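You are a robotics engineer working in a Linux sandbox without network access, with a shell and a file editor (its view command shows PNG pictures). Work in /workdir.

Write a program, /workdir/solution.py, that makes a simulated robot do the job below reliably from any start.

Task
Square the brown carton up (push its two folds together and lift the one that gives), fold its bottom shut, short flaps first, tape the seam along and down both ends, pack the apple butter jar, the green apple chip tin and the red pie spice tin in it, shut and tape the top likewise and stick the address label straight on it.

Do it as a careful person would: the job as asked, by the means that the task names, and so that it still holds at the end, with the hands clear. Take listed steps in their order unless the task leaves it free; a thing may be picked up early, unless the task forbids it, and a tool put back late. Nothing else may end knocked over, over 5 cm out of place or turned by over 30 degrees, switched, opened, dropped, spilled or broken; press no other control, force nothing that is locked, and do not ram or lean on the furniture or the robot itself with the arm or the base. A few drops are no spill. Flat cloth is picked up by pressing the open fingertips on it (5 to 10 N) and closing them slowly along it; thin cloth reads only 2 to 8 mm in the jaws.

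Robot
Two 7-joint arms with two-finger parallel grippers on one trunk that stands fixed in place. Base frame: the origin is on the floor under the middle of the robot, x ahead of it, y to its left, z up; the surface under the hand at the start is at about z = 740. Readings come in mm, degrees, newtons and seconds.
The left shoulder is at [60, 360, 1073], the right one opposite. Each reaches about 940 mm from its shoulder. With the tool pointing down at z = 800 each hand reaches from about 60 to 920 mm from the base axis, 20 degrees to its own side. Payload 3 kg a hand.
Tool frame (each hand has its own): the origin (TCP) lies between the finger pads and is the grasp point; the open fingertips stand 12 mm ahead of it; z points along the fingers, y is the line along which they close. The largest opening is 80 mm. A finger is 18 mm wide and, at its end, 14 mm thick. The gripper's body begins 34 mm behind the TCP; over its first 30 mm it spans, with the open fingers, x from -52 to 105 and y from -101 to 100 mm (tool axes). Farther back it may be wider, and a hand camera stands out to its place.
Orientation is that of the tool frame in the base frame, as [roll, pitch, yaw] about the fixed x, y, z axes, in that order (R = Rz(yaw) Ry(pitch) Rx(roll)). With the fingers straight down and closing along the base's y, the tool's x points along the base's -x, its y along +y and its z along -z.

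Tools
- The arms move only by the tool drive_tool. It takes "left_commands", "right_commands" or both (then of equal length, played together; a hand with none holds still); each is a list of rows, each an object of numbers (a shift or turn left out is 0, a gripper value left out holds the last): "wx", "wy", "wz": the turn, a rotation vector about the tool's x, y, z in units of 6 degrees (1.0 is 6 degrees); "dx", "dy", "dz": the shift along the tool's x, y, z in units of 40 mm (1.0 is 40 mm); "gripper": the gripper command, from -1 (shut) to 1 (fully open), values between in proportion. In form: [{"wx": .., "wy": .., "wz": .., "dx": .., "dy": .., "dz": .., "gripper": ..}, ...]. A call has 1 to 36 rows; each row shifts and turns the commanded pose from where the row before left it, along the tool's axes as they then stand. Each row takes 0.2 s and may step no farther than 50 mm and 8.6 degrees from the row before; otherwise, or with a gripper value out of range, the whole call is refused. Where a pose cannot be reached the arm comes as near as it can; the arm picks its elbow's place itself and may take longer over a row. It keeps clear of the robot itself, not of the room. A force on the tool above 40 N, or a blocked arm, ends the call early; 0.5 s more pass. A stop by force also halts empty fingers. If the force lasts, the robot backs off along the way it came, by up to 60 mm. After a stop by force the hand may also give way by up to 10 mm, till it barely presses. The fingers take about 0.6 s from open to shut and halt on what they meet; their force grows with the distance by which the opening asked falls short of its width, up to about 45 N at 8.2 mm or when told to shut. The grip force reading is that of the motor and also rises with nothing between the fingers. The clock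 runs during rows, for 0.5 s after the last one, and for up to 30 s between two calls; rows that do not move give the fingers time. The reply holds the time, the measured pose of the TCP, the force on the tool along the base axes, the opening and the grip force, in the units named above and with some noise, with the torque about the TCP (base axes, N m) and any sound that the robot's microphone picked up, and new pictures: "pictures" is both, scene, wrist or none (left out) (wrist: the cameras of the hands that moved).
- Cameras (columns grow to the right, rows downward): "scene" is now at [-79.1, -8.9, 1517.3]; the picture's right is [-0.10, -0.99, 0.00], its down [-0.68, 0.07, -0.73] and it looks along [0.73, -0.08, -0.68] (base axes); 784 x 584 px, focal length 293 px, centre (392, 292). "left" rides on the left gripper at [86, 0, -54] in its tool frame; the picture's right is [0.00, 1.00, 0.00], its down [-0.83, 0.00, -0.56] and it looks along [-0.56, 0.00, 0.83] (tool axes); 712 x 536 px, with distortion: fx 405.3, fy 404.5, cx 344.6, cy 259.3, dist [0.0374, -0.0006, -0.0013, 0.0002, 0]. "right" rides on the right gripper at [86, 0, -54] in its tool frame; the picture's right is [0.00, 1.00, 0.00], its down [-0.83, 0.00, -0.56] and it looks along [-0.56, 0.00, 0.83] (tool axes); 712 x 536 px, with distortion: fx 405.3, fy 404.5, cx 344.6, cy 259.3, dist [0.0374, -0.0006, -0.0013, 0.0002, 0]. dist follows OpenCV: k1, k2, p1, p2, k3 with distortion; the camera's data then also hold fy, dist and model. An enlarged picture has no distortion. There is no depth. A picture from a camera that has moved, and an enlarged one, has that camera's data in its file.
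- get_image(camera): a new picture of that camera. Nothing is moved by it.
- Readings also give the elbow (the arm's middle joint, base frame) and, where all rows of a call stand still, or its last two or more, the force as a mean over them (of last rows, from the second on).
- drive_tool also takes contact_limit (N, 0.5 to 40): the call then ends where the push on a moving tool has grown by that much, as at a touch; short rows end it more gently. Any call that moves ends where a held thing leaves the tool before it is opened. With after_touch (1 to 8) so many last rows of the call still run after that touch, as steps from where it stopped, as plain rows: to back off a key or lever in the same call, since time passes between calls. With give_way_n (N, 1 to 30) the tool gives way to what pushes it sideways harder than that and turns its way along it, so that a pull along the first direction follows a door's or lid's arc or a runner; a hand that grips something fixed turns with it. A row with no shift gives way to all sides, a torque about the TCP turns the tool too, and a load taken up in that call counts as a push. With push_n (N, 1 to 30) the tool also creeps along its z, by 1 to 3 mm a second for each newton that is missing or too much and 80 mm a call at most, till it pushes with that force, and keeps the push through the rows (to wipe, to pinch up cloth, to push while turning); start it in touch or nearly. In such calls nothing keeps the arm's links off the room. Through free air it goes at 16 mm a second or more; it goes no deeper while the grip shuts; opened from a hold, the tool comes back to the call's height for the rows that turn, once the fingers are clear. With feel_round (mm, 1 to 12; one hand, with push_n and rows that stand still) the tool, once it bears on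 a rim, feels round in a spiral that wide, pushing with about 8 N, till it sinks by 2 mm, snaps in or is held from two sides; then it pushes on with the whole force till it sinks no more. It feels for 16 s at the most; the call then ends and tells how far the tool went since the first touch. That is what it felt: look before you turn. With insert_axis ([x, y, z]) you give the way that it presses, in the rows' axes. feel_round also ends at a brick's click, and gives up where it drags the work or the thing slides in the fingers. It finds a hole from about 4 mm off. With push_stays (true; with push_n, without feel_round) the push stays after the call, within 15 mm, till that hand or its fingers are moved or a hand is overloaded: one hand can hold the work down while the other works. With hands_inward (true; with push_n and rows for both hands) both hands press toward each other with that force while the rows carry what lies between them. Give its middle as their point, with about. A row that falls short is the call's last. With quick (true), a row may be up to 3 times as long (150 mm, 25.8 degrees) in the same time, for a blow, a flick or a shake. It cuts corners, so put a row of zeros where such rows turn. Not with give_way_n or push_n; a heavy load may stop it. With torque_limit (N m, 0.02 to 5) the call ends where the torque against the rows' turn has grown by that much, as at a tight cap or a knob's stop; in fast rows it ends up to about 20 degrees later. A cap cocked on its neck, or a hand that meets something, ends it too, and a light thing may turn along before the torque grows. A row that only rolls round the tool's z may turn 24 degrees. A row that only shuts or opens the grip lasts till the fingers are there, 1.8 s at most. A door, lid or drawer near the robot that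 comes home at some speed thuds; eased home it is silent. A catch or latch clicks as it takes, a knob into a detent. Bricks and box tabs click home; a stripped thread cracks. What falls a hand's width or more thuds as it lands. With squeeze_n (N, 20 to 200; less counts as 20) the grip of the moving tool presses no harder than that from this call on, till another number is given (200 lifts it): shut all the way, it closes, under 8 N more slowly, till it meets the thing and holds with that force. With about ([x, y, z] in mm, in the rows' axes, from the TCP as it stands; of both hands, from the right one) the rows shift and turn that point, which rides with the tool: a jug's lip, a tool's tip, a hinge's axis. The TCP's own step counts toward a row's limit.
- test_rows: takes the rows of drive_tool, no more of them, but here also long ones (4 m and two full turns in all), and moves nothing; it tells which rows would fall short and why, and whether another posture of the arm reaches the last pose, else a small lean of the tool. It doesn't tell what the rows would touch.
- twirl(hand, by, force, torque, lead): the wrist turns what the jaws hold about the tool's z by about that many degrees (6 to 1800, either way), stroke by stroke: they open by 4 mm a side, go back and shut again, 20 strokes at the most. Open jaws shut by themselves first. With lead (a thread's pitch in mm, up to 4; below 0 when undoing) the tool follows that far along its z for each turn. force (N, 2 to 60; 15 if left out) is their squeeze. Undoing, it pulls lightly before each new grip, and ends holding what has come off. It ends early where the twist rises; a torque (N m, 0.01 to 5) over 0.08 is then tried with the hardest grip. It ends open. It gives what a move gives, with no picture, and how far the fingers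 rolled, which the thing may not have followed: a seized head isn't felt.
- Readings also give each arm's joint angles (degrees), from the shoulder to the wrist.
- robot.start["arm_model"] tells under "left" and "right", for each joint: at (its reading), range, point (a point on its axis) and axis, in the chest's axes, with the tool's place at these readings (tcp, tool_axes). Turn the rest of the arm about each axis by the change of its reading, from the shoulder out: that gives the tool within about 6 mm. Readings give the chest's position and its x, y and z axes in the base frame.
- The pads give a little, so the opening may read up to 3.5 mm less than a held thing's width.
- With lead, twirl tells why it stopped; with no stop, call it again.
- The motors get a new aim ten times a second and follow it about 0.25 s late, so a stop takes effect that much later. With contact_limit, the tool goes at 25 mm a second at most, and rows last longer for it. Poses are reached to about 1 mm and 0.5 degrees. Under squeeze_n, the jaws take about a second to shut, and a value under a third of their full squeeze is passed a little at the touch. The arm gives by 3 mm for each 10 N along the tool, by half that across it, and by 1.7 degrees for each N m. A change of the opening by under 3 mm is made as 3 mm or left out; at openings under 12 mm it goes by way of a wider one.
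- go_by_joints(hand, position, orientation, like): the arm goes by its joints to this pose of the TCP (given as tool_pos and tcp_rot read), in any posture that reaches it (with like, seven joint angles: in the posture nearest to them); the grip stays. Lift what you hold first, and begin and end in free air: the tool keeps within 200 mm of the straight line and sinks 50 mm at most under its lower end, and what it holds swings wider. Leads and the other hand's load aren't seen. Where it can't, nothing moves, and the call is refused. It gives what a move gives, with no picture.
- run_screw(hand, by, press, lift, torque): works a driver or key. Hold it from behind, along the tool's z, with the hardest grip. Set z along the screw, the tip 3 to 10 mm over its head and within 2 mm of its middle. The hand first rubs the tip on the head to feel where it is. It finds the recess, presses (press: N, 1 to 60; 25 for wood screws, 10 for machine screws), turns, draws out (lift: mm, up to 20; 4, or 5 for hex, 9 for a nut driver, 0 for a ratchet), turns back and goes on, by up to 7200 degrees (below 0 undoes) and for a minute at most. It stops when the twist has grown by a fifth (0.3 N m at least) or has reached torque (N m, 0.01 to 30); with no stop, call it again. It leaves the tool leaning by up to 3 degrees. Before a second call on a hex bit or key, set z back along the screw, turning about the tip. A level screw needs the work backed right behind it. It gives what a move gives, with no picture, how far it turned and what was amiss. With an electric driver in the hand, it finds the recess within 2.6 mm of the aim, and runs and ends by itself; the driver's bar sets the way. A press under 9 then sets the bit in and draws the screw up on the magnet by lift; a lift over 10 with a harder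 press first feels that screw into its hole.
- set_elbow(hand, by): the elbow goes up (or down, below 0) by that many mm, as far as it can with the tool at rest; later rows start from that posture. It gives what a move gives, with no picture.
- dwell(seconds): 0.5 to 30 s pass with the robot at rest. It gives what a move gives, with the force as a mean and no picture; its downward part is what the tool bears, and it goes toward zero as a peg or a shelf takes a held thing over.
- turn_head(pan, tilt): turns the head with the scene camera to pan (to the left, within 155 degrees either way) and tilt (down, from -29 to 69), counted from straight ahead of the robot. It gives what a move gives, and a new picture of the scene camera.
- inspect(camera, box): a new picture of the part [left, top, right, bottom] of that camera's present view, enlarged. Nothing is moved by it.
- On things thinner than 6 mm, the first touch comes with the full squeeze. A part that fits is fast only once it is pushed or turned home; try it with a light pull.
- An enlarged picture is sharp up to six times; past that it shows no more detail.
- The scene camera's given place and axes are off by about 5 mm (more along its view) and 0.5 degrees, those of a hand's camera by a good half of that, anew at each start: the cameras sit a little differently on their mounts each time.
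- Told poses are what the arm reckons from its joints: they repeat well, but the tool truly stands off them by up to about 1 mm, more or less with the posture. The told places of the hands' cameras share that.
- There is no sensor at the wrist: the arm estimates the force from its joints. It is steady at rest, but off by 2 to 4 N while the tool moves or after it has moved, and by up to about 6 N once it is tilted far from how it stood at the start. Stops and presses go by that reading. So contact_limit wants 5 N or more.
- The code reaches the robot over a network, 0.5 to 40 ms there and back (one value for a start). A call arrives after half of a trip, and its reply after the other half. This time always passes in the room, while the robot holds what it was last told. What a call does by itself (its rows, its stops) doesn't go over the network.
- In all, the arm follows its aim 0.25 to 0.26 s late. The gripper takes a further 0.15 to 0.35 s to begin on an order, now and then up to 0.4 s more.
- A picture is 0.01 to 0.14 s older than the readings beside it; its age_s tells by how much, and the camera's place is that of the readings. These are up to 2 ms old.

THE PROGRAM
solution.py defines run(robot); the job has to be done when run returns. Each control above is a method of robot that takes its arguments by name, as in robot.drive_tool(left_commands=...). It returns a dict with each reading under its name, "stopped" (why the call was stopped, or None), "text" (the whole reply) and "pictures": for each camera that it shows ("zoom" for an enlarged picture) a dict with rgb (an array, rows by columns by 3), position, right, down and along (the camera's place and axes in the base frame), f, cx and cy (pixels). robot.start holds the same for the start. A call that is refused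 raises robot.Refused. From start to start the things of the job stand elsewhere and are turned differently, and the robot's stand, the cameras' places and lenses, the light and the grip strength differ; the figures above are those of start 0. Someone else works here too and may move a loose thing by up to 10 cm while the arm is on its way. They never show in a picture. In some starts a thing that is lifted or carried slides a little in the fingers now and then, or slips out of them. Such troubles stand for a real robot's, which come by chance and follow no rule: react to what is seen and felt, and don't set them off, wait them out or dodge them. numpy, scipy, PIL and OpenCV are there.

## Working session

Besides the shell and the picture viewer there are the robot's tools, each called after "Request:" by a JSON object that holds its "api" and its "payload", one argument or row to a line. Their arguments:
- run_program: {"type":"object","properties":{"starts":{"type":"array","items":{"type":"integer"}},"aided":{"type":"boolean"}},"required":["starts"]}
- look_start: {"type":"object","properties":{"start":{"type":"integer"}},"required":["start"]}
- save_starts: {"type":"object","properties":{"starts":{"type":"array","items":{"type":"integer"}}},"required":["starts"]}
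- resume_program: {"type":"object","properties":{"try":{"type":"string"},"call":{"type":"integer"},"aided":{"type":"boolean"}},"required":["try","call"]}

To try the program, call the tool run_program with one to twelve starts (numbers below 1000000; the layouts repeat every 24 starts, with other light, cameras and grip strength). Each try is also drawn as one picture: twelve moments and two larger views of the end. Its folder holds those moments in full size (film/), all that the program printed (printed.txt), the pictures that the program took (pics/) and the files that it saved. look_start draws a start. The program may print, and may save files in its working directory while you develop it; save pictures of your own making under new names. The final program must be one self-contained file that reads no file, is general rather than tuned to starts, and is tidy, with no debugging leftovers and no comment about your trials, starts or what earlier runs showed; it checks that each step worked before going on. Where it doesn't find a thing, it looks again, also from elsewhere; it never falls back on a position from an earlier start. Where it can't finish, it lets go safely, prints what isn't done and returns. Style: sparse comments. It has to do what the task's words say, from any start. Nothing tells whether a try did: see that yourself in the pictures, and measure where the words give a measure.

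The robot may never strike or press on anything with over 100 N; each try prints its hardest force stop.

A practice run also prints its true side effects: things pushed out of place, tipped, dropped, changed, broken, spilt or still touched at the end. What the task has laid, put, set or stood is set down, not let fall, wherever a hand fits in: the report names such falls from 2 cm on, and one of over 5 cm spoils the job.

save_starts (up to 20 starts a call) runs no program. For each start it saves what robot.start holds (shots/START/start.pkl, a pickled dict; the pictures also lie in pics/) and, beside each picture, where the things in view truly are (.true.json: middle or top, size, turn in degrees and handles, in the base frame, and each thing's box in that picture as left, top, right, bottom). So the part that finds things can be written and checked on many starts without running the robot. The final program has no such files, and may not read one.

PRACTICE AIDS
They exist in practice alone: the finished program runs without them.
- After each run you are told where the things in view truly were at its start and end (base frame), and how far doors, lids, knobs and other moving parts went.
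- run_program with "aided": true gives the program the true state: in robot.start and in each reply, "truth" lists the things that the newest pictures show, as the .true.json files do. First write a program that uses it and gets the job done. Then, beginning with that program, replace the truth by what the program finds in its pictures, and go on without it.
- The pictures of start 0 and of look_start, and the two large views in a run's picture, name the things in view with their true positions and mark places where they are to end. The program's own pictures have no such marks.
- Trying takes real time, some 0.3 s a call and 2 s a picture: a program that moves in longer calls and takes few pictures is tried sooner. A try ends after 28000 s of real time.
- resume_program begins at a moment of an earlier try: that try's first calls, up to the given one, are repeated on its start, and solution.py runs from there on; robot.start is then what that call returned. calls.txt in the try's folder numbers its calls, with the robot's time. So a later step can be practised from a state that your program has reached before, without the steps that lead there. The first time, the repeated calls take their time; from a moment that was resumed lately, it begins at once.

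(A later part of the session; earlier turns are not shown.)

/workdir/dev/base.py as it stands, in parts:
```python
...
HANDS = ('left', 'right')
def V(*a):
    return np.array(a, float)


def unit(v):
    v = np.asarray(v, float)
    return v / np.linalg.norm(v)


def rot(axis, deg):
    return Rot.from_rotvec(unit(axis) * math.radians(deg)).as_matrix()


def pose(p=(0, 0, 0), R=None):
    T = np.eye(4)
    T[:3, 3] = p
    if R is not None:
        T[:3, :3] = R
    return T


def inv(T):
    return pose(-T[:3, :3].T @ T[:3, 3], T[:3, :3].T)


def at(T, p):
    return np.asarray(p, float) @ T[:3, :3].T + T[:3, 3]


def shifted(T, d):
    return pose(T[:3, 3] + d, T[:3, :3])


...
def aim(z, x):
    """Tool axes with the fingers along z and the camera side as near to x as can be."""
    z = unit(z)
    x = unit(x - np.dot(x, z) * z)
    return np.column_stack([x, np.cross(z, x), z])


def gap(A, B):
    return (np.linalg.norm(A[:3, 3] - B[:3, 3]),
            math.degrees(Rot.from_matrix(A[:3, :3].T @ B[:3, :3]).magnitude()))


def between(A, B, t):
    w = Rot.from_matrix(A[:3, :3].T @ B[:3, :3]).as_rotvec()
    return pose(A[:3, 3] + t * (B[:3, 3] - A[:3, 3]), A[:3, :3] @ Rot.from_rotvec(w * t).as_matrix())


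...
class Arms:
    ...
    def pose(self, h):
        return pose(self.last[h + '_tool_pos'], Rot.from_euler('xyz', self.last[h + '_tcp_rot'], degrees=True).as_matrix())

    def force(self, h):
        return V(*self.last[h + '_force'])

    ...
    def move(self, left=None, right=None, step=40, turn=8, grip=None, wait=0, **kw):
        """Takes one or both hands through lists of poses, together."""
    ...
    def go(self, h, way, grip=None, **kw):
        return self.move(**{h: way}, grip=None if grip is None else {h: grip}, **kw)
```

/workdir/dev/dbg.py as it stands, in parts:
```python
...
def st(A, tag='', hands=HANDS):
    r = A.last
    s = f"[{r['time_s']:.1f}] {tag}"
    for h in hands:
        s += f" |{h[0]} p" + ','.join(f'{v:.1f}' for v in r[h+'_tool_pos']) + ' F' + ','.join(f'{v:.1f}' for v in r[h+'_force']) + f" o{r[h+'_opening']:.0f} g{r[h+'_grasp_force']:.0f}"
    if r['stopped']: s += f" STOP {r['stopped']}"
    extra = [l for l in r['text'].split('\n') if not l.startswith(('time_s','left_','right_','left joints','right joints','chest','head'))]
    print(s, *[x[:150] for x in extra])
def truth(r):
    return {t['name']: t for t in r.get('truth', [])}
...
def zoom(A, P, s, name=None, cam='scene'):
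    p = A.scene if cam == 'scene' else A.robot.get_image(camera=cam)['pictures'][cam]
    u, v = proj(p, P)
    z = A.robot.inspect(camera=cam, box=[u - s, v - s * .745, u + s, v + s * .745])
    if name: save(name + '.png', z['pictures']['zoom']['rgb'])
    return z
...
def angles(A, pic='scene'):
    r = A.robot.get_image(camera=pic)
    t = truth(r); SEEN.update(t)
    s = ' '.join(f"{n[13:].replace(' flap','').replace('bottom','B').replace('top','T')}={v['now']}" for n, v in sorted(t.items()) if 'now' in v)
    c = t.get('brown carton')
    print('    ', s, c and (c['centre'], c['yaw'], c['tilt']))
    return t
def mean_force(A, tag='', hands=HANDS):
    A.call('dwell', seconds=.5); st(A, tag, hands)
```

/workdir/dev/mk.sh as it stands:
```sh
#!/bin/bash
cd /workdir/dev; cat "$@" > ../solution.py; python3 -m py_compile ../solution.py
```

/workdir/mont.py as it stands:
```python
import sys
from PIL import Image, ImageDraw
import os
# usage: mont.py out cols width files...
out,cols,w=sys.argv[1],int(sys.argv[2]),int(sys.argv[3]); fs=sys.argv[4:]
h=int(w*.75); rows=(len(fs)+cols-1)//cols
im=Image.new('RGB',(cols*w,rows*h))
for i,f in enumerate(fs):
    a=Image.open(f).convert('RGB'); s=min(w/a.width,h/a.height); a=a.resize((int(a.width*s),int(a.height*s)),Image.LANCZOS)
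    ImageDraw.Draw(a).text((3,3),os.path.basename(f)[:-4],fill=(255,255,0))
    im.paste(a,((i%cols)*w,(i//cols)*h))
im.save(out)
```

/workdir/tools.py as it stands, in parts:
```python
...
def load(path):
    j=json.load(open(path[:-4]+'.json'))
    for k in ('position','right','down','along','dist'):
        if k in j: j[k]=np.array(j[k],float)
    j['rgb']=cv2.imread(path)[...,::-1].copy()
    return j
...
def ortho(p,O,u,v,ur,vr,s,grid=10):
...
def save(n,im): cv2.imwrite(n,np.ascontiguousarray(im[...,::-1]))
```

Request:
{"api": "resume_program", "payload": {
  "try": "010_start22",
  "call": 53,
  "aided": true
}}

```text
start 22: the program ran to its end; ended at 71 s after 27 calls; force stops 0; side effects: none; picture: runs/011_start22/film.png
truly, at the start (base frame, mm): brown carton middle [587.0, 181.0, 742.0], turned -88.0 degrees; apple butter jar middle [789.0, 324.0, 773.0], turned 128.0 degrees; brown carton inside top [543.0, 180.0, 813.0], turned -88.0 degrees; green apple chip tin middle [836.0, 224.0, 775.0], turned 150.0 degrees; red pie spice tin middle [604.0, 394.0, 767.0], turned 114.0 degrees; address label middle [720.0, -196.0, 815.0], turned -84.0 degrees; brown carton left bottom flap middle [504.0, 208.0, 748.0], turned to 0.0 degrees (shut 90.0, open 0.0); brown carton left wall middle [586.0, 211.0, 748.0], turned to 2.0 degrees (shut 90.0, open 0.0); brown carton back top flap middle [679.0, 45.0, 751.0], turned to 0.0 degrees (shut 90.0, open 0.0); brown carton front bottom flap middle [501.0, 178.0, 742.0], turned to 0.0 degrees (shut 90.0, open 0.0); brown carton back wall middle [592.0, 41.0, 751.0], turned to 178.0 degrees (shut 90.0, open 0.0); brown carton left top flap middle [669.0, 214.0, 748.0], turned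 to 0.0 degrees (shut 90.0, open 0.0); brown carton back bottom flap middle [506.0, 38.0, 751.0], turned to 0.0 degrees (shut 90.0, open 0.0); label feeder middle [746.0, -194.0, 777.0], turned -84.0 degrees; brown carton front top flap middle [674.0, 184.0, 742.0], turned to 0.0 degrees (shut 90.0, open 0.0); leaflet middle [949.0, -54.0, 873.0], turned -89.0 degrees
truly, at the end (base frame, mm): brown carton middle [588.0, 194.0, 742.0], turned -88.0 degrees; apple butter jar middle [789.0, 324.0, 773.0], turned 128.0 degrees; brown carton inside top [544.0, 193.0, 813.0], turned -88.0 degrees; green apple chip tin middle [836.0, 224.0, 775.0], turned 150.0 degrees; red pie spice tin middle [604.0, 394.0, 767.0], turned 114.0 degrees; address label middle [720.0, -196.0, 815.0], turned -84.0 degrees; brown carton left wall middle [587.0, 234.0, 780.0], turned to 29.6 degrees (shut 90.0, open 0.0); brown carton left bottom flap middle [505.0, 232.0, 780.0], turned to 0.0 degrees (shut 90.0, open 0.0); brown carton left top flap middle [670.0, 236.0, 780.0], turned to 0.0 degrees (shut 90.0, open 0.0); brown carton right wall middle [593.0, 32.0, 777.0], turned to 29.6 degrees (shut 90.0, open 0.0); brown carton back wall middle [592.0, 72.0, 815.0], turned to 150.4 degrees (shut 90.0, open 0.0); brown carton front bottom flap middle [502.0, 192.0, 742.0], turned to 0.0 degrees (shut 90.0, open 0.0); brown carton front top flap middle [675.0, 196.0, 742.0], turned to 0.0 degrees (shut 90.0, open 0.0); brown carton right bottom flap middle [510.0, 30.0, 777.0], turned to -0.0 degrees (shut 90.0, open 0.0); brown carton right top flap middle [675.0, 34.0, 777.0], turned to -0.0 degrees (shut 90.0, open 0.0); brown carton back bottom flap middle [505.0, 70.0, 815.0],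 turned to 0.0 degrees (shut 90.0, open 0.0)
truly, parts that move: brown carton left bottom flap turns from 90 (shut) to 0 (open) degrees: 0 at the start, 0 to 0 on the way, 0 at the end; brown carton left wall turns from 90 (shut) to 0 (open) degrees: 2 at the start, 2 to 78.6 on the way, 29.6 at the end; brown carton back top flap turns from 90 (shut) to 0 (open) degrees: 0 at the start, 0 to 0 on the way, 0 at the end; brown carton front bottom flap turns from 90 (shut) to 0 (open) degrees: 0 at the start, 0 to 0.1 on the way, 0 at the end; brown carton back wall turns from 90 (shut) to 0 (open) degrees: 178 at the start, 101.4 to 178 on the way, 150.4 at the end; brown carton left top flap turns from 90 (shut) to 0 (open) degrees: 0 at the start, 0 to 0 on the way, 0 at the end; brown carton back bottom flap turns from 90 (shut) to 0 (open) degrees: 0 at the start, 0 to 0 on the way, 0 at the end; brown carton front top flap turns from 90 (shut) to 0 (open) degrees: 0 at the start, 0 to 0 on the way, 0 at the end
[245.   -0.4  38.3   1. ] [-108.6   -2.5   13.2    1. ]
[41.2] relax |l p582.7,308.0,753.1 F-1.8,8.3,0.0 o45 g0 |r p594.6,-46.7,781.8 F0.3,-7.1,0.0 o45 g0
     back B=0.0 back T=0.0 back wall=168.2 front B=0.1 left B=0.0 left T=0.0 left wall=11.8 right B=-0.0 right T=-0.0 right wall=11.8 ([588.0, 199.0, 745.0], -88.0, 2)
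[43.4] phi 20 |l p582.7,308.3,753.0 F-1.8,9.1,-0.1 o45 g0 |r p595.4,-44.7,793.6 F0.3,-8.1,0.8 o45 g0
     back B=0.0 back T=0.0 back wall=168.3 front B=0.0 left B=0.0 left T=0.0 left wall=11.7 right B=-0.0 right T=-0.0 right wall=11.7 ([588.0, 199.0, 748.0], -88.0, 4)
[46.4] phi 30 |l p582.7,307.7,752.9 F-0.3,8.8,-0.5 o45 g0 |r p594.3,-33.7,815.8 F-0.3,-5.8,0.4 o45 g0
     back B=0.0 back T=0.0 back wall=150.7 front B=0.0 left B=0.0 left T=0.0 left wall=29.3 right B=-0.0 right T=-0.0 right wall=29.3 ([588.0, 198.0, 743.0], -88.0, 1)
[50.0] phi 45 |l p582.4,307.0,752.5 F-0.3,6.8,-0.9 o45 g0 |r p593.2,-11.1,845.9 F0.2,-4.2,1.8 o45 g0
     back B=0.0 back T=0.0 back wall=133.5 front B=0.1 left B=0.0 left T=0.0 left wall=46.5 right B=-0.0 right T=-0.0 right wall=46.5 ([588.0, 196.0, 742.0], -88.0, 0)
[53.6] phi 60 |l p584.3,311.9,757.1 F-3.1,19.5,9.4 o45 g0 |r p593.7,13.4,866.7 F0.2,-13.4,0.8 o45 g0
     back B=0.0 back T=0.0 back wall=119.8 front B=0.1 left B=0.0 left T=0.0 left wall=60.2 right B=-0.0 right T=-0.0 right wall=60.2 ([590.0, 194.0, 742.0], -88.0, 0)
[56.8] phi 72 |l p586.2,314.5,762.2 F-2.7,26.3,18.0 o45 g0 |r p593.5,38.7,882.6 F1.2,-16.3,6.5 o45 g0
     back B=0.0 back T=0.0 back wall=101.4 front B=0.1 left B=0.0 left T=0.0 left wall=78.6 right B=-0.0 right T=-0.0 right wall=78.6 ([592.0, 178.0, 742.0], -89.0, 0)
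[60.3] released |l p582.6,305.1,752.7 F-1.4,2.2,-0.3 o45 g0 |r p593.3,-34.2,882.5 F-0.7,0.5,0.8 o45 g0
     back B=0.0 back wall=150.4 front B=0.0 front T=0.0 left B=0.0 left T=0.0 left wall=29.6 right B=-0.0 right T=-0.0 right wall=29.6 ([588.0, 194.0, 742.0], -88.0, 0)
     back B=0.0 back wall=150.4 front B=0.0 front T=0.0 left B=0.0 left T=0.0 left wall=29.6 right B=-0.0 right T=-0.0 right wall=29.6 ([588.0, 194.0, 742.0], -88.0, 0)
```

```bash
cd /workdir; python3 -c "
from tools import *
ims=[]
for s in range(24):
    p=load(f'shots/{s}/pics/000_scene.png')
    im=ortho(p,[0,0,740],[0,-1,0],[1,0,0],(-800,800),(150,1350),.2,grid=200)
    cv2.putText(im,str(s),(280,230),0,.6,(255,255,0),2)
    ims.append(im)
save('v/a.png',np.vstack([np.hstack(ims[i*6:i*6+6]) for i in range(4)]))
"
```

```text
(no output)
```

View /workdir/v/a.png

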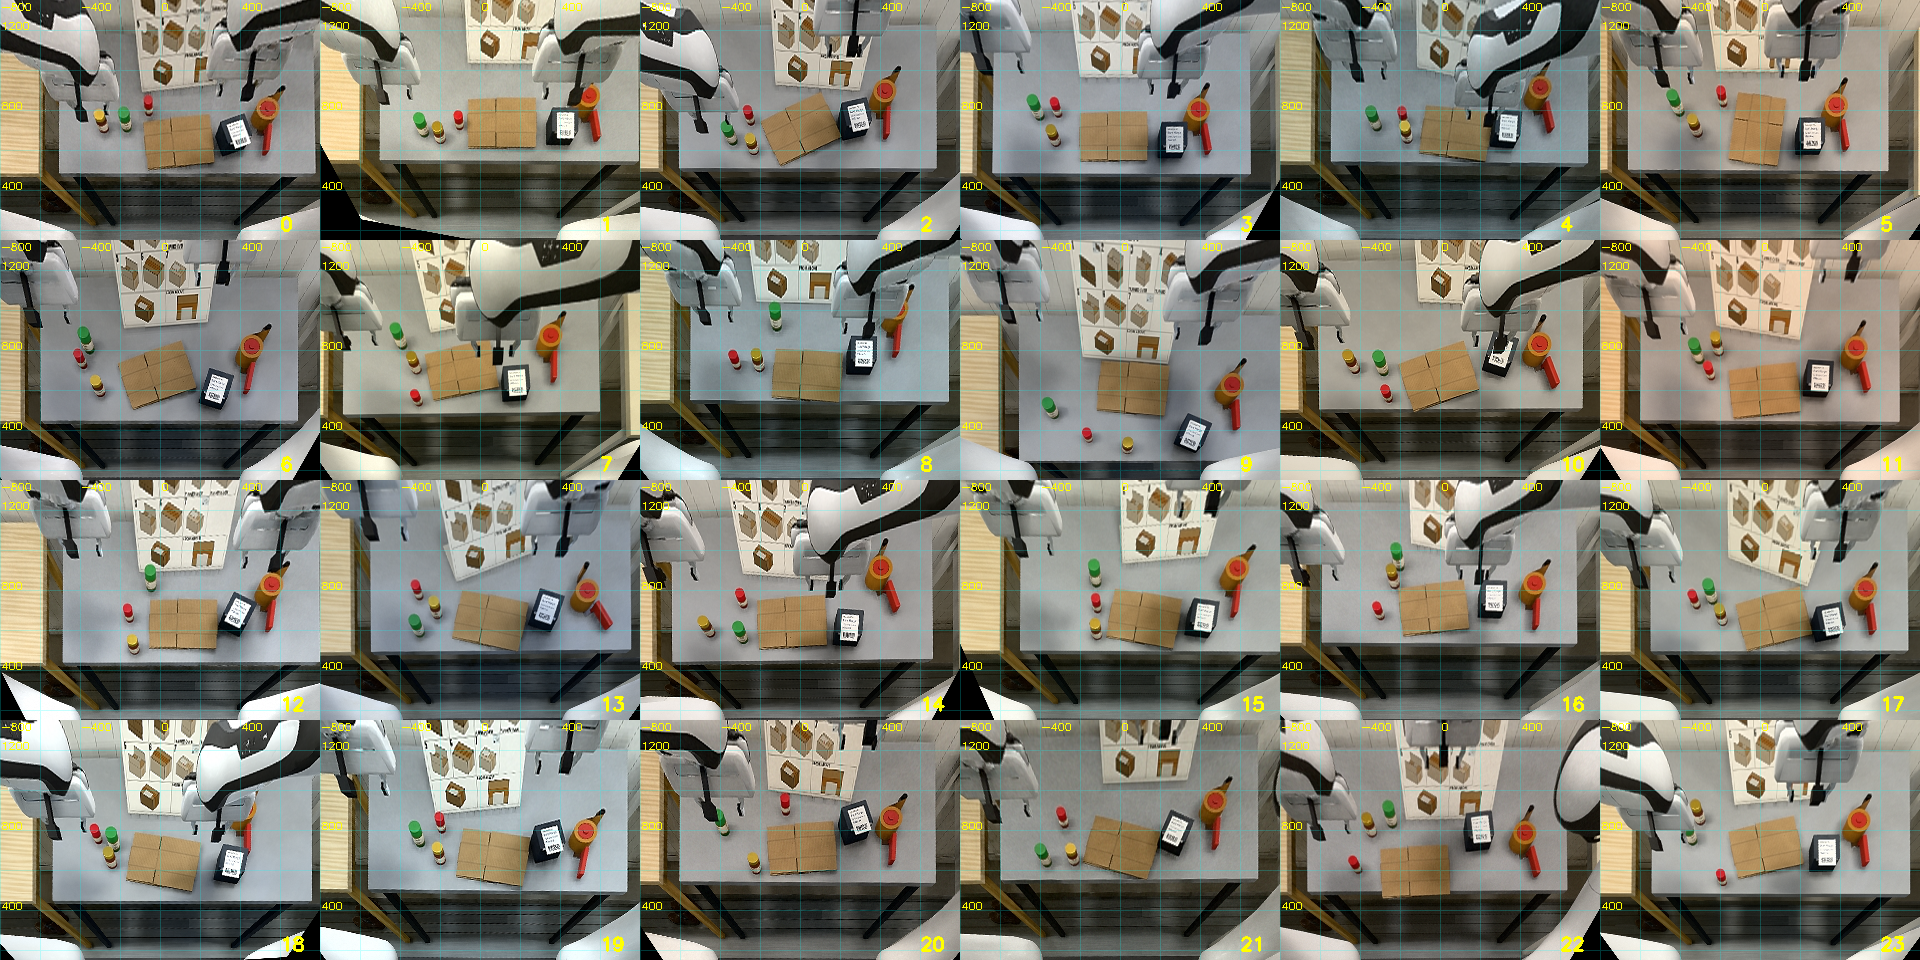

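```bash
cd /workdir
cd dev; cat > e4.py <<'EOF'

def run(robot):
    A = Arms(robot)
    A.scene = robot.get_image(camera='scene')['pictures']['scene']
    e = rot(Z, -88) @ X; f = np.cross(Z, e)
    A.move(left=shifted(A.aimed['left'], 60 * e), right=shifted(A.aimed['right'], 70 * e), step=8)
    c = V(*angles(A)['brown carton']['centre'][:2], 740)
    def tip(u, z, tilt, side, back):
        R = aim(rot(f, side * tilt) @ -Z, side * e)
        return pose(c + u * e + z * Z - R @ V(-9, 0, 12 - back), R)
    def arc(phi, du=0, dz=0): return 102 + 140 * math.cos(math.radians(phi)) + du, 3 + 140 * math.sin(math.radians(phi)) + dz
    A.move(right=[tip(*arc(30, 12), 0, 1, 7), tip(*arc(30), 0, 1, 7)], step=10)
    A.move(right=[tip(*arc(p, -2), 0, 1, 7) for p in (35, 40, 45)], step=6); mean_force(A, '45'); angles(A)
    A.move(left=tip(-96, 9.5, 25, -1, 0), step=4, turn=3); mean_force(A, 'tilt'); angles(A)
    for p, lam in ((55, 10), (65, 20), (75, 30)):
        A.move(right=tip(*arc(p, -2), -lam, 1, 7), step=5, turn=3); mean_force(A, f'{p}'); angles(A)
    A.move(right=tip(*arc(76, -3, -5), -35, 1, 7), step=2, turn=3); mean_force(A, 'press'); angles(A)
    zoom(A, c + 50 * Z, 90, 's0')
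    A.move(left=shifted(A.aimed['left'], -20 * e), step=4); mean_force(A, 'left off'); angles(A)
    A.move(left=shifted(A.aimed['left'], -10 * e + 200 * Z))
    for p in (85, 95, 110, 122, 134):
        A.move(right=tip(*arc(p, -2, -5), -35, 1, 7), step=5, turn=3); mean_force(A, f'{p}', ['right']); angles(A)
    zoom(A, c + 50 * Z, 90, 's1')
    A.move(right=[tip(*arc(p, 0, 0), -35, 1, 7) for p in (120, 105, 90)] + [tip(*arc(75, 20, 20), -35, 1, 7)], step=8); mean_force(A, 'released'); angles(A)
    zoom(A, c + 50 * Z, 90, 's2')
EOF
sed -i "s/for n, v in sorted(t.items()) if 'now' in v)/for n, v in sorted(t.items()) if 'now' in v and (abs(v['now']) > 0.9) and 'back wall' not in n)/" dbg.py
./mk.sh base.py dbg.py e4.py; tail -1 ../runs/011_start22/calls.txt
```

```text
80 70.9 s inspect
```

Request:
{"api": "resume_program", "payload": {
  "try": "011_start22",
  "call": 80,
  "aided": true
}}

```text
start 22: the program ran to its end; ended at 117 s after 47 calls; force stops 0; side effects: none; picture: runs/012_start22/film.png
truly, at the start (base frame, mm): brown carton middle [587.0, 181.0, 742.0], turned -88.0 degrees; apple butter jar middle [789.0, 324.0, 773.0], turned 128.0 degrees; brown carton inside top [543.0, 180.0, 813.0], turned -88.0 degrees; green apple chip tin middle [836.0, 224.0, 775.0], turned 150.0 degrees; red pie spice tin middle [604.0, 394.0, 767.0], turned 114.0 degrees; address label middle [720.0, -196.0, 815.0], turned -84.0 degrees; brown carton left bottom flap middle [504.0, 208.0, 748.0], turned to 0.0 degrees (shut 90.0, open 0.0); brown carton left wall middle [586.0, 211.0, 748.0], turned to 2.0 degrees (shut 90.0, open 0.0); brown carton back top flap middle [679.0, 45.0, 751.0], turned to 0.0 degrees (shut 90.0,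 open 0.0); brown carton front bottom flap middle [501.0, 178.0, 742.0], turned to 0.0 degrees (shut 90.0, open 0.0); brown carton back wall middle [592.0, 41.0, 751.0], turned to 178.0 degrees (shut 90.0, open 0.0); brown carton left top flap middle [669.0, 214.0, 748.0], turned to 0.0 degrees (shut 90.0, open 0.0); brown carton back bottom flap middle [506.0, 38.0, 751.0], turned to 0.0 degrees (shut 90.0, open 0.0); label feeder middle [746.0, -194.0, 777.0], turned -84.0 degrees; brown carton front top flap middle [674.0, 184.0, 742.0], turned to 0.0 degrees (shut 90.0, open 0.0); leaflet middle [949.0, -54.0, 873.0], turned -89.0 degrees
truly, at the end (base frame, mm): brown carton middle [590.0, 144.0, 742.0], turned -88.0 degrees; apple butter jar middle [789.0, 324.0, 773.0], turned 128.0 degrees; green apple chip tin middle [836.0, 224.0, 775.0], turned 150.0 degrees; red pie spice tin middle [610.0, 406.0, 767.0], turned 107.0 degrees; address label middle [720.0, -196.0, 815.0], turned -84.0 degrees; brown carton left wall middle [587.0, 224.0, 811.0], turned to 71.9 degrees (shut 90.0, open 0.0); brown carton right wall middle [594.0, 21.0, 810.0], turned to 71.9 degrees (shut 90.0, open 0.0); brown carton left top flap middle [669.0, 227.0, 811.0], turned to 0.0 degrees (shut 90.0, open 0.0); brown carton left bottom flap middle [505.0, 221.0, 811.0], turned to 0.0 degrees (shut 90.0, open 0.0); brown carton right top flap middle [676.0, 23.0, 809.0], turned to -0.0 degrees (shut 90.0, open 0.0); brown carton right bottom flap middle [511.0, 18.0, 809.0], turned to -0.0 degrees (shut 90.0, open 0.0); brown carton back wall middle [591.0, 101.0, 879.0], turned to 108.1 degrees (shut 90.0, open 0.0); brown carton back top flap middle [677.0, 104.0, 879.0],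 turned to 0.0 degrees (shut 90.0, open 0.0); brown carton back bottom flap middle [505.0, 98.0, 879.0], turned to 0.0 degrees (shut 90.0, open 0.0); label feeder middle [746.0, -194.0, 777.0], turned -84.0 degrees; brown carton front top flap middle [676.0, 147.0, 742.0], turned to 0.0 degrees (shut 90.0, open 0.0)
truly, parts that move: brown carton left bottom flap turns from 90 (shut) to 0 (open) degrees: 0 at the start, 0 to 0 on the way, 0 at the end; brown carton left wall turns from 90 (shut) to 0 (open) degrees: 2 at the start, 2 to 122.5 on the way, 71.9 at the end; brown carton back top flap turns from 90 (shut) to 0 (open) degrees: 0 at the start, 0 to 0 on the way, 0 at the end; brown carton front bottom flap turns from 90 (shut) to 0 (open) degrees: 0 at the start, 0 to 0.1 on the way, 0.1 at the end; brown carton back wall turns from 90 (shut) to 0 (open) degrees: 178 at the start, 57.5 to 178 on the way, 108.1 at the end; brown carton left top flap turns from 90 (shut) to 0 (open) degrees: 0 at the start, 0 to 0 on the way, 0 at the end; brown carton back bottom flap turns from 90 (shut) to 0 (open) degrees: 0 at the start, 0 to 0 on the way, 0 at the end; brown carton front top flap turns from 90 (shut) to 0 (open) degrees: 0 at the start, 0 to 0 on the way, 0 at the end
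     left wall=26.7 right wall=26.7 ([590.0, 135.0, 742.0], -88.0, 0)
[79.0] 45 |l p584.6,247.7,752.4 F-0.2,8.3,1.5 o45 g0 |r p598.7,-74.8,849.2 F-1.6,-8.5,5.8 o45 g0
     left wall=42.1 right wall=42.1 ([590.0, 137.0, 742.0], -88.0, 0)
[82.4] tilt |l p586.9,247.4,756.8 F-2.6,12.1,-0.4 o45 g0 |r p599.0,-75.9,849.8 F-0.3,-9.7,7.5 o45 g0
     left wall=45.8 right wall=45.8 ([592.0, 136.0, 748.0], -88.0, 3)
[85.2] 55 |l p587.1,247.2,756.8 F-1.5,10.9,-1.1 o45 g0 |r p598.4,-55.7,868.4 F0.7,-9.3,10.3 o45 g0
     left wall=56.4 right wall=56.4 ([592.0, 136.0, 748.0], -88.0, 3)
[88.0] 65 |l p587.1,247.0,756.8 F-1.5,10.8,-1.2 o45 g0 |r p597.6,-32.5,882.1 F0.3,-6.6,9.2 o45 g0
     left wall=66.8 right wall=66.8 ([592.0, 136.0, 748.0], -88.0, 3)
[90.9] 75 |l p587.0,247.0,756.8 F-1.0,10.8,-1.1 o45 g0 |r p596.8,-8.2,891.9 F-1.0,-7.4,13.5 o45 g0
     left wall=77.0 right wall=77.0 ([592.0, 135.0, 748.0], -88.0, 4)
[93.0] press |l p587.0,247.3,757.0 F-1.2,11.5,-0.8 o45 g0 |r p596.8,-5.3,892.4 F-1.7,-11.2,22.6 o45 g0
     left wall=77.9 right wall=77.9 ([592.0, 135.0, 748.0], -88.0, 4)
[95.8] left off |l p585.4,263.7,756.8 F-0.3,2.6,1.8 o45 g0 |r p596.9,-3.2,892.8 F0.5,-6.7,22.0 o45 g0
     left wall=74.9 right wall=74.9 ([592.0, 136.0, 742.0], -88.0, 0)
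[100.9] 85 |r p595.9,18.8,896.9 F1.7,-3.5,21.9 o45 g0
     left wall=83.9 right wall=83.9 ([592.0, 137.0, 742.0], -88.0, 0)
[103.5] 95 |r p594.7,45.8,897.9 F2.3,0.0,22.0 o45 g0
     left wall=95.1 right wall=95.1 ([592.0, 137.0, 742.0], -88.0, 0)
[106.7] 110 |r p593.3,82.9,890.1 F2.6,5.7,19.7 o45 g0
     left wall=110.9 right wall=110.9 ([592.0, 136.0, 742.0], -88.0, 0)
[108.7] 122 |r p591.0,84.0,878.2 F-0.6,0.9,5.7 o45 g0
     left wall=122.5 right wall=122.5 ([590.0, 111.0, 742.0], -88.0, 0)
[110.5] 134 |r p591.0,84.0,878.2 F-0.4,0.7,5.6 o45 g0
     left wall=122.5 right wall=122.5 ([590.0, 111.0, 742.0], -88.0, 0)
[116.7] released |l p585.7,273.9,956.3 F0.7,3.6,1.6 o45 g0 |r p597.7,-72.5,935.2 F0.4,-0.2,0.8 o45 g0
     left wall=71.9 right wall=71.9 ([590.0, 144.0, 742.0], -88.0, 0)
```

```bash
cd /workdir; grep -n "" runs/012_start22/calls.txt | sed -n 112,120p; cat > kin.py <<'EOF'
import sys, pickle
sys.path.insert(0,'/workdir/dev')
from base import *
M=pickle.load(open('/workdir/shots/0/start.pkl','rb'))['arm_model']
def rod(a,t):
    K=np.array([[0,-a[2],a[1]],[a[2],0,-a[0]],[-a[1],a[0],0]]); return np.eye(3)+math.sin(t)*K+(1-math.cos(t))*K@K
class Kin:
    def __init__(s,h):
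        m=M[h]; s.at=V(*m['at']); s.lo,s.hi=np.array(m['range']).T; s.p=np.array(m['point'])+V(0,0,1073); s.a=[unit(a) for a in m['axis']]
        R=np.array(m['tool_axes']).T; s.T=pose(V(*m['tcp'])+V(0,0,1073),Rot.from_matrix(R).as_matrix())
    def fk(s,q):
        R=np.eye(3); t=np.zeros(3); P=[];Ax=[]
        for i in range(7):
            P.append(R@s.p[i]+t); Ax.append(R@s.a[i])
            Ri=rod(s.a[i],math.radians(q[i]-s.at[i])); t=R@(s.p[i]-Ri@s.p[i])+t; R=R@Ri
        return pose(t,R)@s.T,np.array(P),np.array(Ax)
    def ik(s,T,q0,n=80,margin=4):
        q=np.array(q0,float); mid=(s.lo+s.hi)/2; half=(s.hi-s.lo)/2
        for k in range(n):
            F,P,Ax=s.fk(q); e=np.r_[T[:3,3]-F[:3,3],300*Rot.from_matrix(T[:3,:3]@F[:3,:3].T).as_rotvec()]
            if np.linalg.norm(e)<.3 and k>8: break
            J=np.vstack([np.cross(Ax,F[:3,3]-P).T,300*Ax.T])*math.pi/180
            x=(q-mid)/half; W=np.diag(1/(1+30*x**10))
            Jp=W@J.T@np.linalg.inv(J@W@J.T+.02*np.eye(6))
            dq=Jp@e+(np.eye(7)-Jp@J)@(-4*x**5*(k<n-15))
            dq*=min(1,15/np.abs(dq).max()); q=np.clip(q+dq,s.lo+margin,s.hi-margin)
        F,P,_=s.fk(q)
        d,a=gap(F,T)
        return q,d+5*a,P
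    def path(s,Ts,q=None,show=True,tag=''):
        q=s.at.copy() if q is None else q; cur=s.fk(q)[0]
        for i,T in enumerate(Ts):
            d,a=gap(cur,T); n=int(max(d/80,a/20))+1
            for k in range(1,n+1): q,err,P=s.ik(between(cur,T,k/n),q)
            cur=T
            if show: print(tag,i,'q',np.round(q).astype(int),'err %.0f'%err,'margin %.0f'%np.minimum(q-s.lo,s.hi-q).min(),'reach %.0f'%np.linalg.norm(P[4]-P[0]),'elbow',P[3].astype(int),'wrist',P[4].astype(int))
        return q
K={h:Kin(h) for h in HANDS}
EOF
python3 -c "
from kin import *
k=K['right']
e=-Y; f=X
for x,y,z in ((590,46,898),(593,84,888),(590,120,870),(550,60,870),(650,60,870),(650,0,870),(700,0,870)):
    k.path([pose(V(x,y,z),aim(rot(f,-35)@-Z,e))],tag=str((x,y,z)))
k.path([pose(V(741,-339,1000),Rot.from_euler('xyz',[180,-28.5,180],degrees=True).as_matrix())],tag='stretched')
"
```

```text
112:112 103.5 s dwell
113:113 103.5 s get_image
114:114 105.7 s drive_tool
115:115 106.7 s dwell
116:116 106.7 s get_image
117:117 107.7 s drive_tool
118:118 108.7 s dwell
119:119 108.7 s get_image
120:120 109.5 s drive_tool
(590, 46, 898) 0 q [ 33  50  19  70 -37  92 -33] err 0 margin 49 reach 670 elbow [ 292 -180 1215] wrist [ 542  104 1109]
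(593, 84, 888) 0 q [ 37  59  18  55 -37  97 -34] err 0 margin 40 reach 698 elbow [ 292 -150 1167] wrist [ 543  143 1099]
(590, 120, 870) 0 q [ 53  76 -15  27 -10 104 -44] err 1 margin 21 reach 719 elbow [ 272 -112 1074] wrist [ 528  186 1075]
(550, 60, 870) 0 q [ 33  49  20  76 -36  88 -28] err 0 margin 50 reach 654 elbow [ 285 -177 1222] wrist [ 508  114 1084]
(650, 60, 870) 0 q [ 39  73  12  32 -36 102 -44] err 0 margin 26 reach 719 elbow [ 302 -141 1089] wrist [ 588  126 1075]
(650, 0, 870) 0 q [ 30  55  15  64 -38  89 -39] err 0 margin 44 reach 682 elbow [ 314 -190 1187] wrist [ 594   62 1078]
(700, 0, 870) 0 q [ 33  71  11  34 -37  98 -48] err 0 margin 28 reach 718 elbow [ 323 -167 1096] wrist [ 634   70 1072]
stretched 0 q [  1  60   1  32   0 116   2] err 0 margin 26 reach 719 elbow [ 375 -352 1157] wrist [ 762 -341 1223]
```

```bash
cd /workdir
cd dev; python3 - <<'EOF'
s=open('dbg.py').read()
s+='''
_move = Arms.move
def _logged(self, *a, **k):
    r = _move(self, *a, **k)
    if r['stopped'] and 'contact_limit' not in k: print('   !! stopped:', r['stopped'][:160])
    elif 'short' in r['text'] or 'reach' in r['text']: print('   !! text:', [l for l in r['text'].split('\\n') if 'short' in l or 'reach' in l][0][:200])
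    return r
Arms.move = _logged
'''
open('dbg.py','w').write(s)
EOF
cat > s1.py <<'EOF'

TABLE = 740
def sin(d): return math.sin(math.radians(d))
def cos(d): return math.cos(math.radians(d))
def head(az): return V(cos(az), sin(az), 0)
def flat(p, z=TABLE): return V(p[0], p[1], z)
def down(az): return aim(-Z, head(az))
HOME = {'left': pose(V(450, 450, 1050), down(180)), 'right': pose(V(450, -450, 1050), down(180))}

def park(A, p, height, q):
    z = TABLE + height - 18
    T, U = pose(flat(p, z), down(180)), pose(flat(q, z + 1), down(180))
    A.go('left', [shifted(T, 120 * Z), shifted(T, 40 * Z)], grip=80)
    A.go('left', T, step=15)
    A.move(grip={'left': 0}, wait=2)
    A.go('left', [shifted(T, 100 * Z), shifted(U, 100 * Z), shifted(U, 15 * Z)], step=30)
    A.go('left', U, step=5)
    A.move(grip={'left': 80}, wait=1)
    A.go('left', shifted(U, 120 * Z))

def drag(A, m, yaw, m2, yaw2):
    T = pose(flat(m, 751 + 12), down(yaw - 90))
    A.go('left', [shifted(T, 120 * Z), shifted(T, 10 * Z)], grip=80)
    A.go('left', shifted(T, -10 * Z), step=2, contact_limit=6); st(A, 'drag touch', ['left'])
    z = A.pose('left')[2, 3] - 3
    A.go('left', pose(flat(m, z), down(yaw - 90)), step=2); mean_force(A, 'press', ['left'])
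    A.go('left', pose(flat(m2, z), down(yaw2 - 90)), step=12, turn=4); mean_force(A, 'dragged', ['left'])
    A.go('left', shifted(A.aimed['left'], 120 * Z))

def square(A, c, e):
    f = np.cross(Z, e)
    def tip(u, z, tilt, side, back=0):
        R = aim(rot(f, side * tilt) @ -Z, side * e)
        return pose(c + u * e + z * Z - R @ V(-9, 0, 12 - back), R)
    def u_of(h): return (at(A.pose(h), V(-9, 0, 12)) - c) @ e
    A.move(tip(-114, 130, 0, -1), tip(254, 130, 0, 1), grip={'left': 45, 'right': 45})
    A.move(tip(-114, 15, 0, -1), tip(254, 15, 0, 1), step=30)
    A.move(tip(-114, 1, 0, -1), tip(254, 1, 0, 1), step=6); mean_force(A, 'low')
    f0 = (A.force('left') - A.force('right')) @ -e / 2
    s = 12
    for _ in range(8):
        A.move(tip(-114 + s, 1, 0, -1), tip(254 - s, 1, 0, 1), step=3, wait=2)
        F = (A.force('left') - A.force('right')) @ -e / 2 - f0
        st(A, f'squeeze {s:.1f} {F:.1f}')
        if F > 30: break
        s += min(8, (33 - F) * .42)
    ul, ur = u_of('left'), u_of('right'); print(ul, ur)
    give = s - 14 + (240 - ur) if False else ((-114 + s) - ul + ur - (254 - s)) / 2
    print('give', give)
    def span(p): return 140 * cos(p) + 4 * sin(p) - 140
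    def pair(p, pre, hl=1, tl=0, lean=0, dz=0):
        tau = math.degrees(math.asin((hl - 1) / 200))
        zr = max(1, 140 * sin(p) + 3 + dz - 7 * cos(lean)) + 7 * cos(lean)
        L = tip(ul - span(p) + 200 * (1 - cos(tau)) + pre, hl, tl, -1)
        R = tip(ur - pre, zr, -lean, 1, 7)
        return L, R
    for legs in ([(6, give), (10, give), (14, give * .8), (20, give * .45)], [(30, 4), (40, 3), (48, 3)],
                 [(54, 3, 8, 14, 8), (62, 3, 15, 27, 18)], [(72, 2, 24, 38, 28), (80, 2, 26, 40, 35), (87, 2, 26, 40, 35)]):
        P = [pair(*l) for l in legs]
        A.move([p[0] for p in P], [p[1] for p in P], step=5, turn=3); mean_force(A, str(legs[-1])); angles(A)
    zoom(A, c + 150 * e + 50 * Z, 90, 'q0')
    A.move(right=pair(87, 2, 26, 40, 35, -3)[1], step=2); mean_force(A, 'press')
    L = A.aimed['left']
    A.move(left=[shifted(L, -14 * e), shifted(L, -30 * e)], step=3); mean_force(A, 'left off'); angles(A)
    A.move(left=[shifted(L, -60 * e + 150 * Z), HOME['left']])
    hinge = ur - 140 * cos(87) - 4 + 140 + span(87) - 0
    hinge = ur - 4 - 140 * cos(87)
    def top(p, dz, lean): return tip(hinge + 140 * cos(p) + 2, 140 * sin(p) + 3 + dz, -lean, 1, 7)
    for legs in ([(95, -3, 35), (105, -1, 35)], [(115, 0, 35), (125, 0, 35)], [(132, 0, 35), (138, 0, 35)]):
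        A.move(right=[top(*l) for l in legs], step=5); mean_force(A, str(legs[-1]), ['right']); angles(A)
    zoom(A, c + 150 * e + 50 * Z, 90, 'q1')
    A.move(right=[top(p, 0, 35) for p in (125, 110, 95)] + [top(80, 15, 35), top(80, 80, 20)], step=8); angles(A)

def run(robot):
    A = Arms(robot)
    A.move(HOME['left'], HOME['right'])
    A.scene = robot.get_image(camera='scene')['pictures']['scene']
    t = angles(A)
    park(A, t['red pie spice tin']['centre'], 55, V(800, 510, 0))
    park(A, t['apple butter jar']['centre'], 66, V(700, 560, 0))
    c = V(*t['brown carton']['centre']); yaw = t['brown carton']['yaw']
    drag(A, c + 70 * head(yaw), yaw, V(610, -180 + 135 + 170, 0), -90)
    A.move(HOME['left'])
    t = angles(A)['brown carton']
    square(A, flat(t['centre']), head(t['yaw']))
    zoom(A, V(610, 50, 800), 90, 'q2')
EOF
./mk.sh base.py dbg.py s1.py
```

```text
(no output)
```

Request:
{"api": "run_program", "payload": {
  "starts": [3],
  "aided": true
}}

```text
start 3: the program ran to its end; ended at 98 s after 66 calls; force stops 1, the hardest at 40 N; side effects: none; picture: runs/013_start3/film.png
truly, at the start (base frame, mm): brown carton middle [680.0, 110.0, 742.0], turned -90.0 degrees; apple butter jar middle [656.0, 328.0, 773.0], turned -22.0 degrees; brown carton inside top [635.0, 110.0, 813.0], turned -90.0 degrees; green apple chip tin middle [789.0, 412.0, 775.0], turned -95.0 degrees; red pie spice tin middle [800.0, 318.0, 767.0], turned -48.0 degrees; address label middle [600.0, -240.0, 815.0], turned -90.0 degrees; label feeder middle [626.0, -240.0, 777.0], turned -90.0 degrees; brown carton right bottom flap middle [598.0, -60.0, 744.0], turned to -0.0 degrees (shut 90.0, open 0.0); brown carton back bottom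 flap middle [594.0, -30.0, 751.0], turned to 0.0 degrees (shut 90.0, open 0.0); brown carton right wall middle [680.0, -60.0, 744.0], turned to 2.0 degrees (shut 90.0, open 0.0); brown carton back wall middle [680.0, -30.0, 751.0], turned to 178.0 degrees (shut 90.0, open 0.0); brown carton right top flap middle [762.0, -60.0, 744.0], turned to -0.0 degrees (shut 90.0, open 0.0); brown carton back top flap middle [766.0, -30.0, 751.0], turned to 0.0 degrees (shut 90.0, open 0.0); red tape gun middle [729.0, -376.0, 769.0], turned 10.0 degrees; brown carton front bottom flap middle [594.0, 110.0, 742.0], turned to 0.0 degrees (shut 90.0, open 0.0); brown carton left bottom flap middle [598.0, 140.0, 748.0], turned to 0.0 degrees (shut 90.0, open 0.0)
truly, at the end (base frame, mm): brown carton middle [634.0, 167.0, 742.0], turned -97.0 degrees; apple butter jar middle [700.0, 558.0, 773.0], turned -22.0 degrees; brown carton inside top [590.0, 173.0, 813.0], turned -97.0 degrees; green apple chip tin middle [789.0, 412.0, 775.0], turned -95.0 degrees; red pie spice tin middle [800.0, 508.0, 767.0], turned -49.0 degrees; address label middle [600.0, -240.0, 815.0], turned -90.0 degrees; brown carton back wall middle [620.0, 55.0, 828.0], turned to 143.8 degrees (shut 90.0, open 0.0); brown carton right wall middle [614.0, 11.0, 784.0], turned to 36.2 degrees (shut 90.0, open 0.0); brown carton back bottom flap middle [534.0, 66.0, 828.0], turned to 0.0 degrees (shut 90.0, open 0.0); brown carton back top flap middle [705.0, 44.0, 828.0], turned to 0.0 degrees (shut 90.0, open 0.0); brown carton right bottom flap middle [533.0, 21.0, 783.0], turned to 0.0 degrees (shut 90.0, open 0.0); brown carton right top flap middle [696.0, 1.0, 783.0], turned to 0.0 degrees (shut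 90.0, open 0.0); label feeder middle [626.0, -240.0, 777.0], turned -90.0 degrees; brown carton left wall middle [639.0, 211.0, 787.0], turned to 36.2 degrees (shut 90.0, open 0.0); brown carton front bottom flap middle [548.0, 178.0, 742.0], turned to 0.0 degrees (shut 90.0, open 0.0); brown carton front top flap middle [719.0, 156.0, 742.0], turned to 0.0 degrees (shut 90.0, open 0.0)
truly, parts that move: brown carton right bottom flap turns from 90 (shut) to 0 (open) degrees: -0 at the start, -0 to -0 on the way, 0 at the end; brown carton back bottom flap turns from 90 (shut) to 0 (open) degrees: 0 at the start, 0 to 0 on the way, 0 at the end; brown carton right wall turns from 90 (shut) to 0 (open) degrees: 2 at the start, 2 to 97.1 on the way, 36.2 at the end; brown carton back wall turns from 90 (shut) to 0 (open) degrees: 178 at the start, 82.9 to 178 on the way, 143.8 at the end; brown carton right top flap turns from 90 (shut) to 0 (open) degrees: -0 at the start, -0 to -0 on the way, 0 at the end; brown carton back top flap turns from 90 (shut) to 0 (open) degrees: 0 at the start, 0 to 0 on the way, 0 at the end; brown carton front bottom flap turns from 90 (shut) to 0 (open) degrees: 0 at the start, 0 to 0.1 on the way, 0 at the end; brown carton left bottom flap turns from 90 (shut) to 0 (open) degrees: 0 at the start, 0 to 0.1 on the way, 0.1 at the end
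 1, the hardest at 40 N
[52.2] squeeze 12.0 -0.1 |l p651.6,283.8,753.2 F-1.1,0.6,0.1 o45 g0 |r p601.3,-73.9,752.9 F1.7,-2.0,1.4 o45 g0 stops so far: 1, the hardest at 40 N
[53.7] squeeze 20.0 12.4 |l p651.2,282.4,753.6 F0.0,13.0,0.4 o45 g1 |r p602.4,-72.6,752.7 F-2.2,-14.1,5.4 o45 g0 stops so far: 1, the hardest at 40 N
[55.2] squeeze 28.0 29.1 |l p651.4,282.7,753.7 F2.6,27.5,2.5 o45 g0 |r p603.1,-72.2,752.6 F-8.4,-32.1,11.5 o45 g0 stops so far: 1, the hardest at 40 N
[56.4] squeeze 29.6 33.0 |l p651.0,282.8,753.7 F4.7,30.7,1.1 o45 g0 |r p603.2,-72.2,752.6 F-9.7,-36.2,11.7 o45 g0 stops so far: 1, the hardest at 40 N
-101.03968249450784 239.60080467019299
give 15.954885772048414
[60.1] (20, np.float64(7.179698597421786)) |l p650.2,276.1,753.4 F0.4,15.6,-1.6 o45 g0 |r p602.5,-70.3,795.7 F-2.1,-14.4,3.3 o45 g0 stops so far: 1, the hardest at 40 N
     left wall=22.1 right wall=22.1 ([636.0, 167.0, 742.0], -98.0, 0)
[64.2] (48, 3) |l p644.9,239.2,753.4 F0.5,6.6,-1.1 o45 g0 |r p602.0,-70.7,851.5 F-0.4,-6.0,2.6 o45 g0 stops so far: 1, the hardest at 40 N
     left wall=50.2 right wall=50.2 ([630.0, 128.0, 742.0], -98.0, 0)
[67.8] (62, 3, 15, 27, 18) |l p641.4,214.2,761.5 F0.2,1.9,-0.8 o45 g1 |r p602.2,-67.2,873.9 F-1.5,-5.2,1.5 o45 g0 stops so far: 1, the hardest at 40 N
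     left wall=69.1 right wall=69.1 ([626.0, 101.0, 749.0], -98.0, 4)
[71.9] (87, 2, 26, 40, 35) |l p633.6,157.5,769.3 F0.3,2.5,0.3 o45 g1 |r p602.0,-65.7,891.5 F0.6,-3.6,1.2 o45 g0 stops so far: 1, the hardest at 40 N
     left wall=96.3 right wall=96.3 ([618.0, 44.0, 755.0], -98.0, 7)
[73.9] press |l p633.6,157.5,769.3 F0.4,2.3,0.5 o45 g0 |r p602.2,-64.3,890.2 F-0.6,-3.6,4.1 o45 g0 stops so far: 1, the hardest at 40 N
[77.6] left off |l p637.8,187.1,769.4 F-0.6,-1.2,0.3 o45 g0 |r p602.1,-64.9,889.5 F-0.7,-3.8,1.5 o45 g0 stops so far: 1, the hardest at 40 N
     left wall=83.6 right wall=83.6 ([622.0, 72.0, 753.0], -98.0, 7)
[85.6] (105, -1, 35) |r p607.9,-21.9,886.6 F0.4,-0.2,2.1 o45 g0 stops so far: 1, the hardest at 40 N
     left wall=42.6 right wall=42.6 ([634.0, 152.0, 742.0], -98.0, 0)
[89.2] (125, 0, 35) |r p613.8,22.0,866.2 F-0.6,-3.8,1.1 o45 g0 stops so far: 1, the hardest at 40 N
     left wall=42.6 right wall=42.6 ([634.0, 152.0, 742.0], -98.0, 0)
[92.1] (138, 0, 35) |r p617.4,44.9,845.4 F0.4,-2.5,2.3 o45 g0 stops so far: 1, the hardest at 40 N
     left wall=36.2 right wall=36.2 ([634.0, 167.0, 742.0], -97.0, 0)
     left wall=36.2 right wall=36.2 ([634.0, 167.0, 742.0], -97.0, 0)
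```

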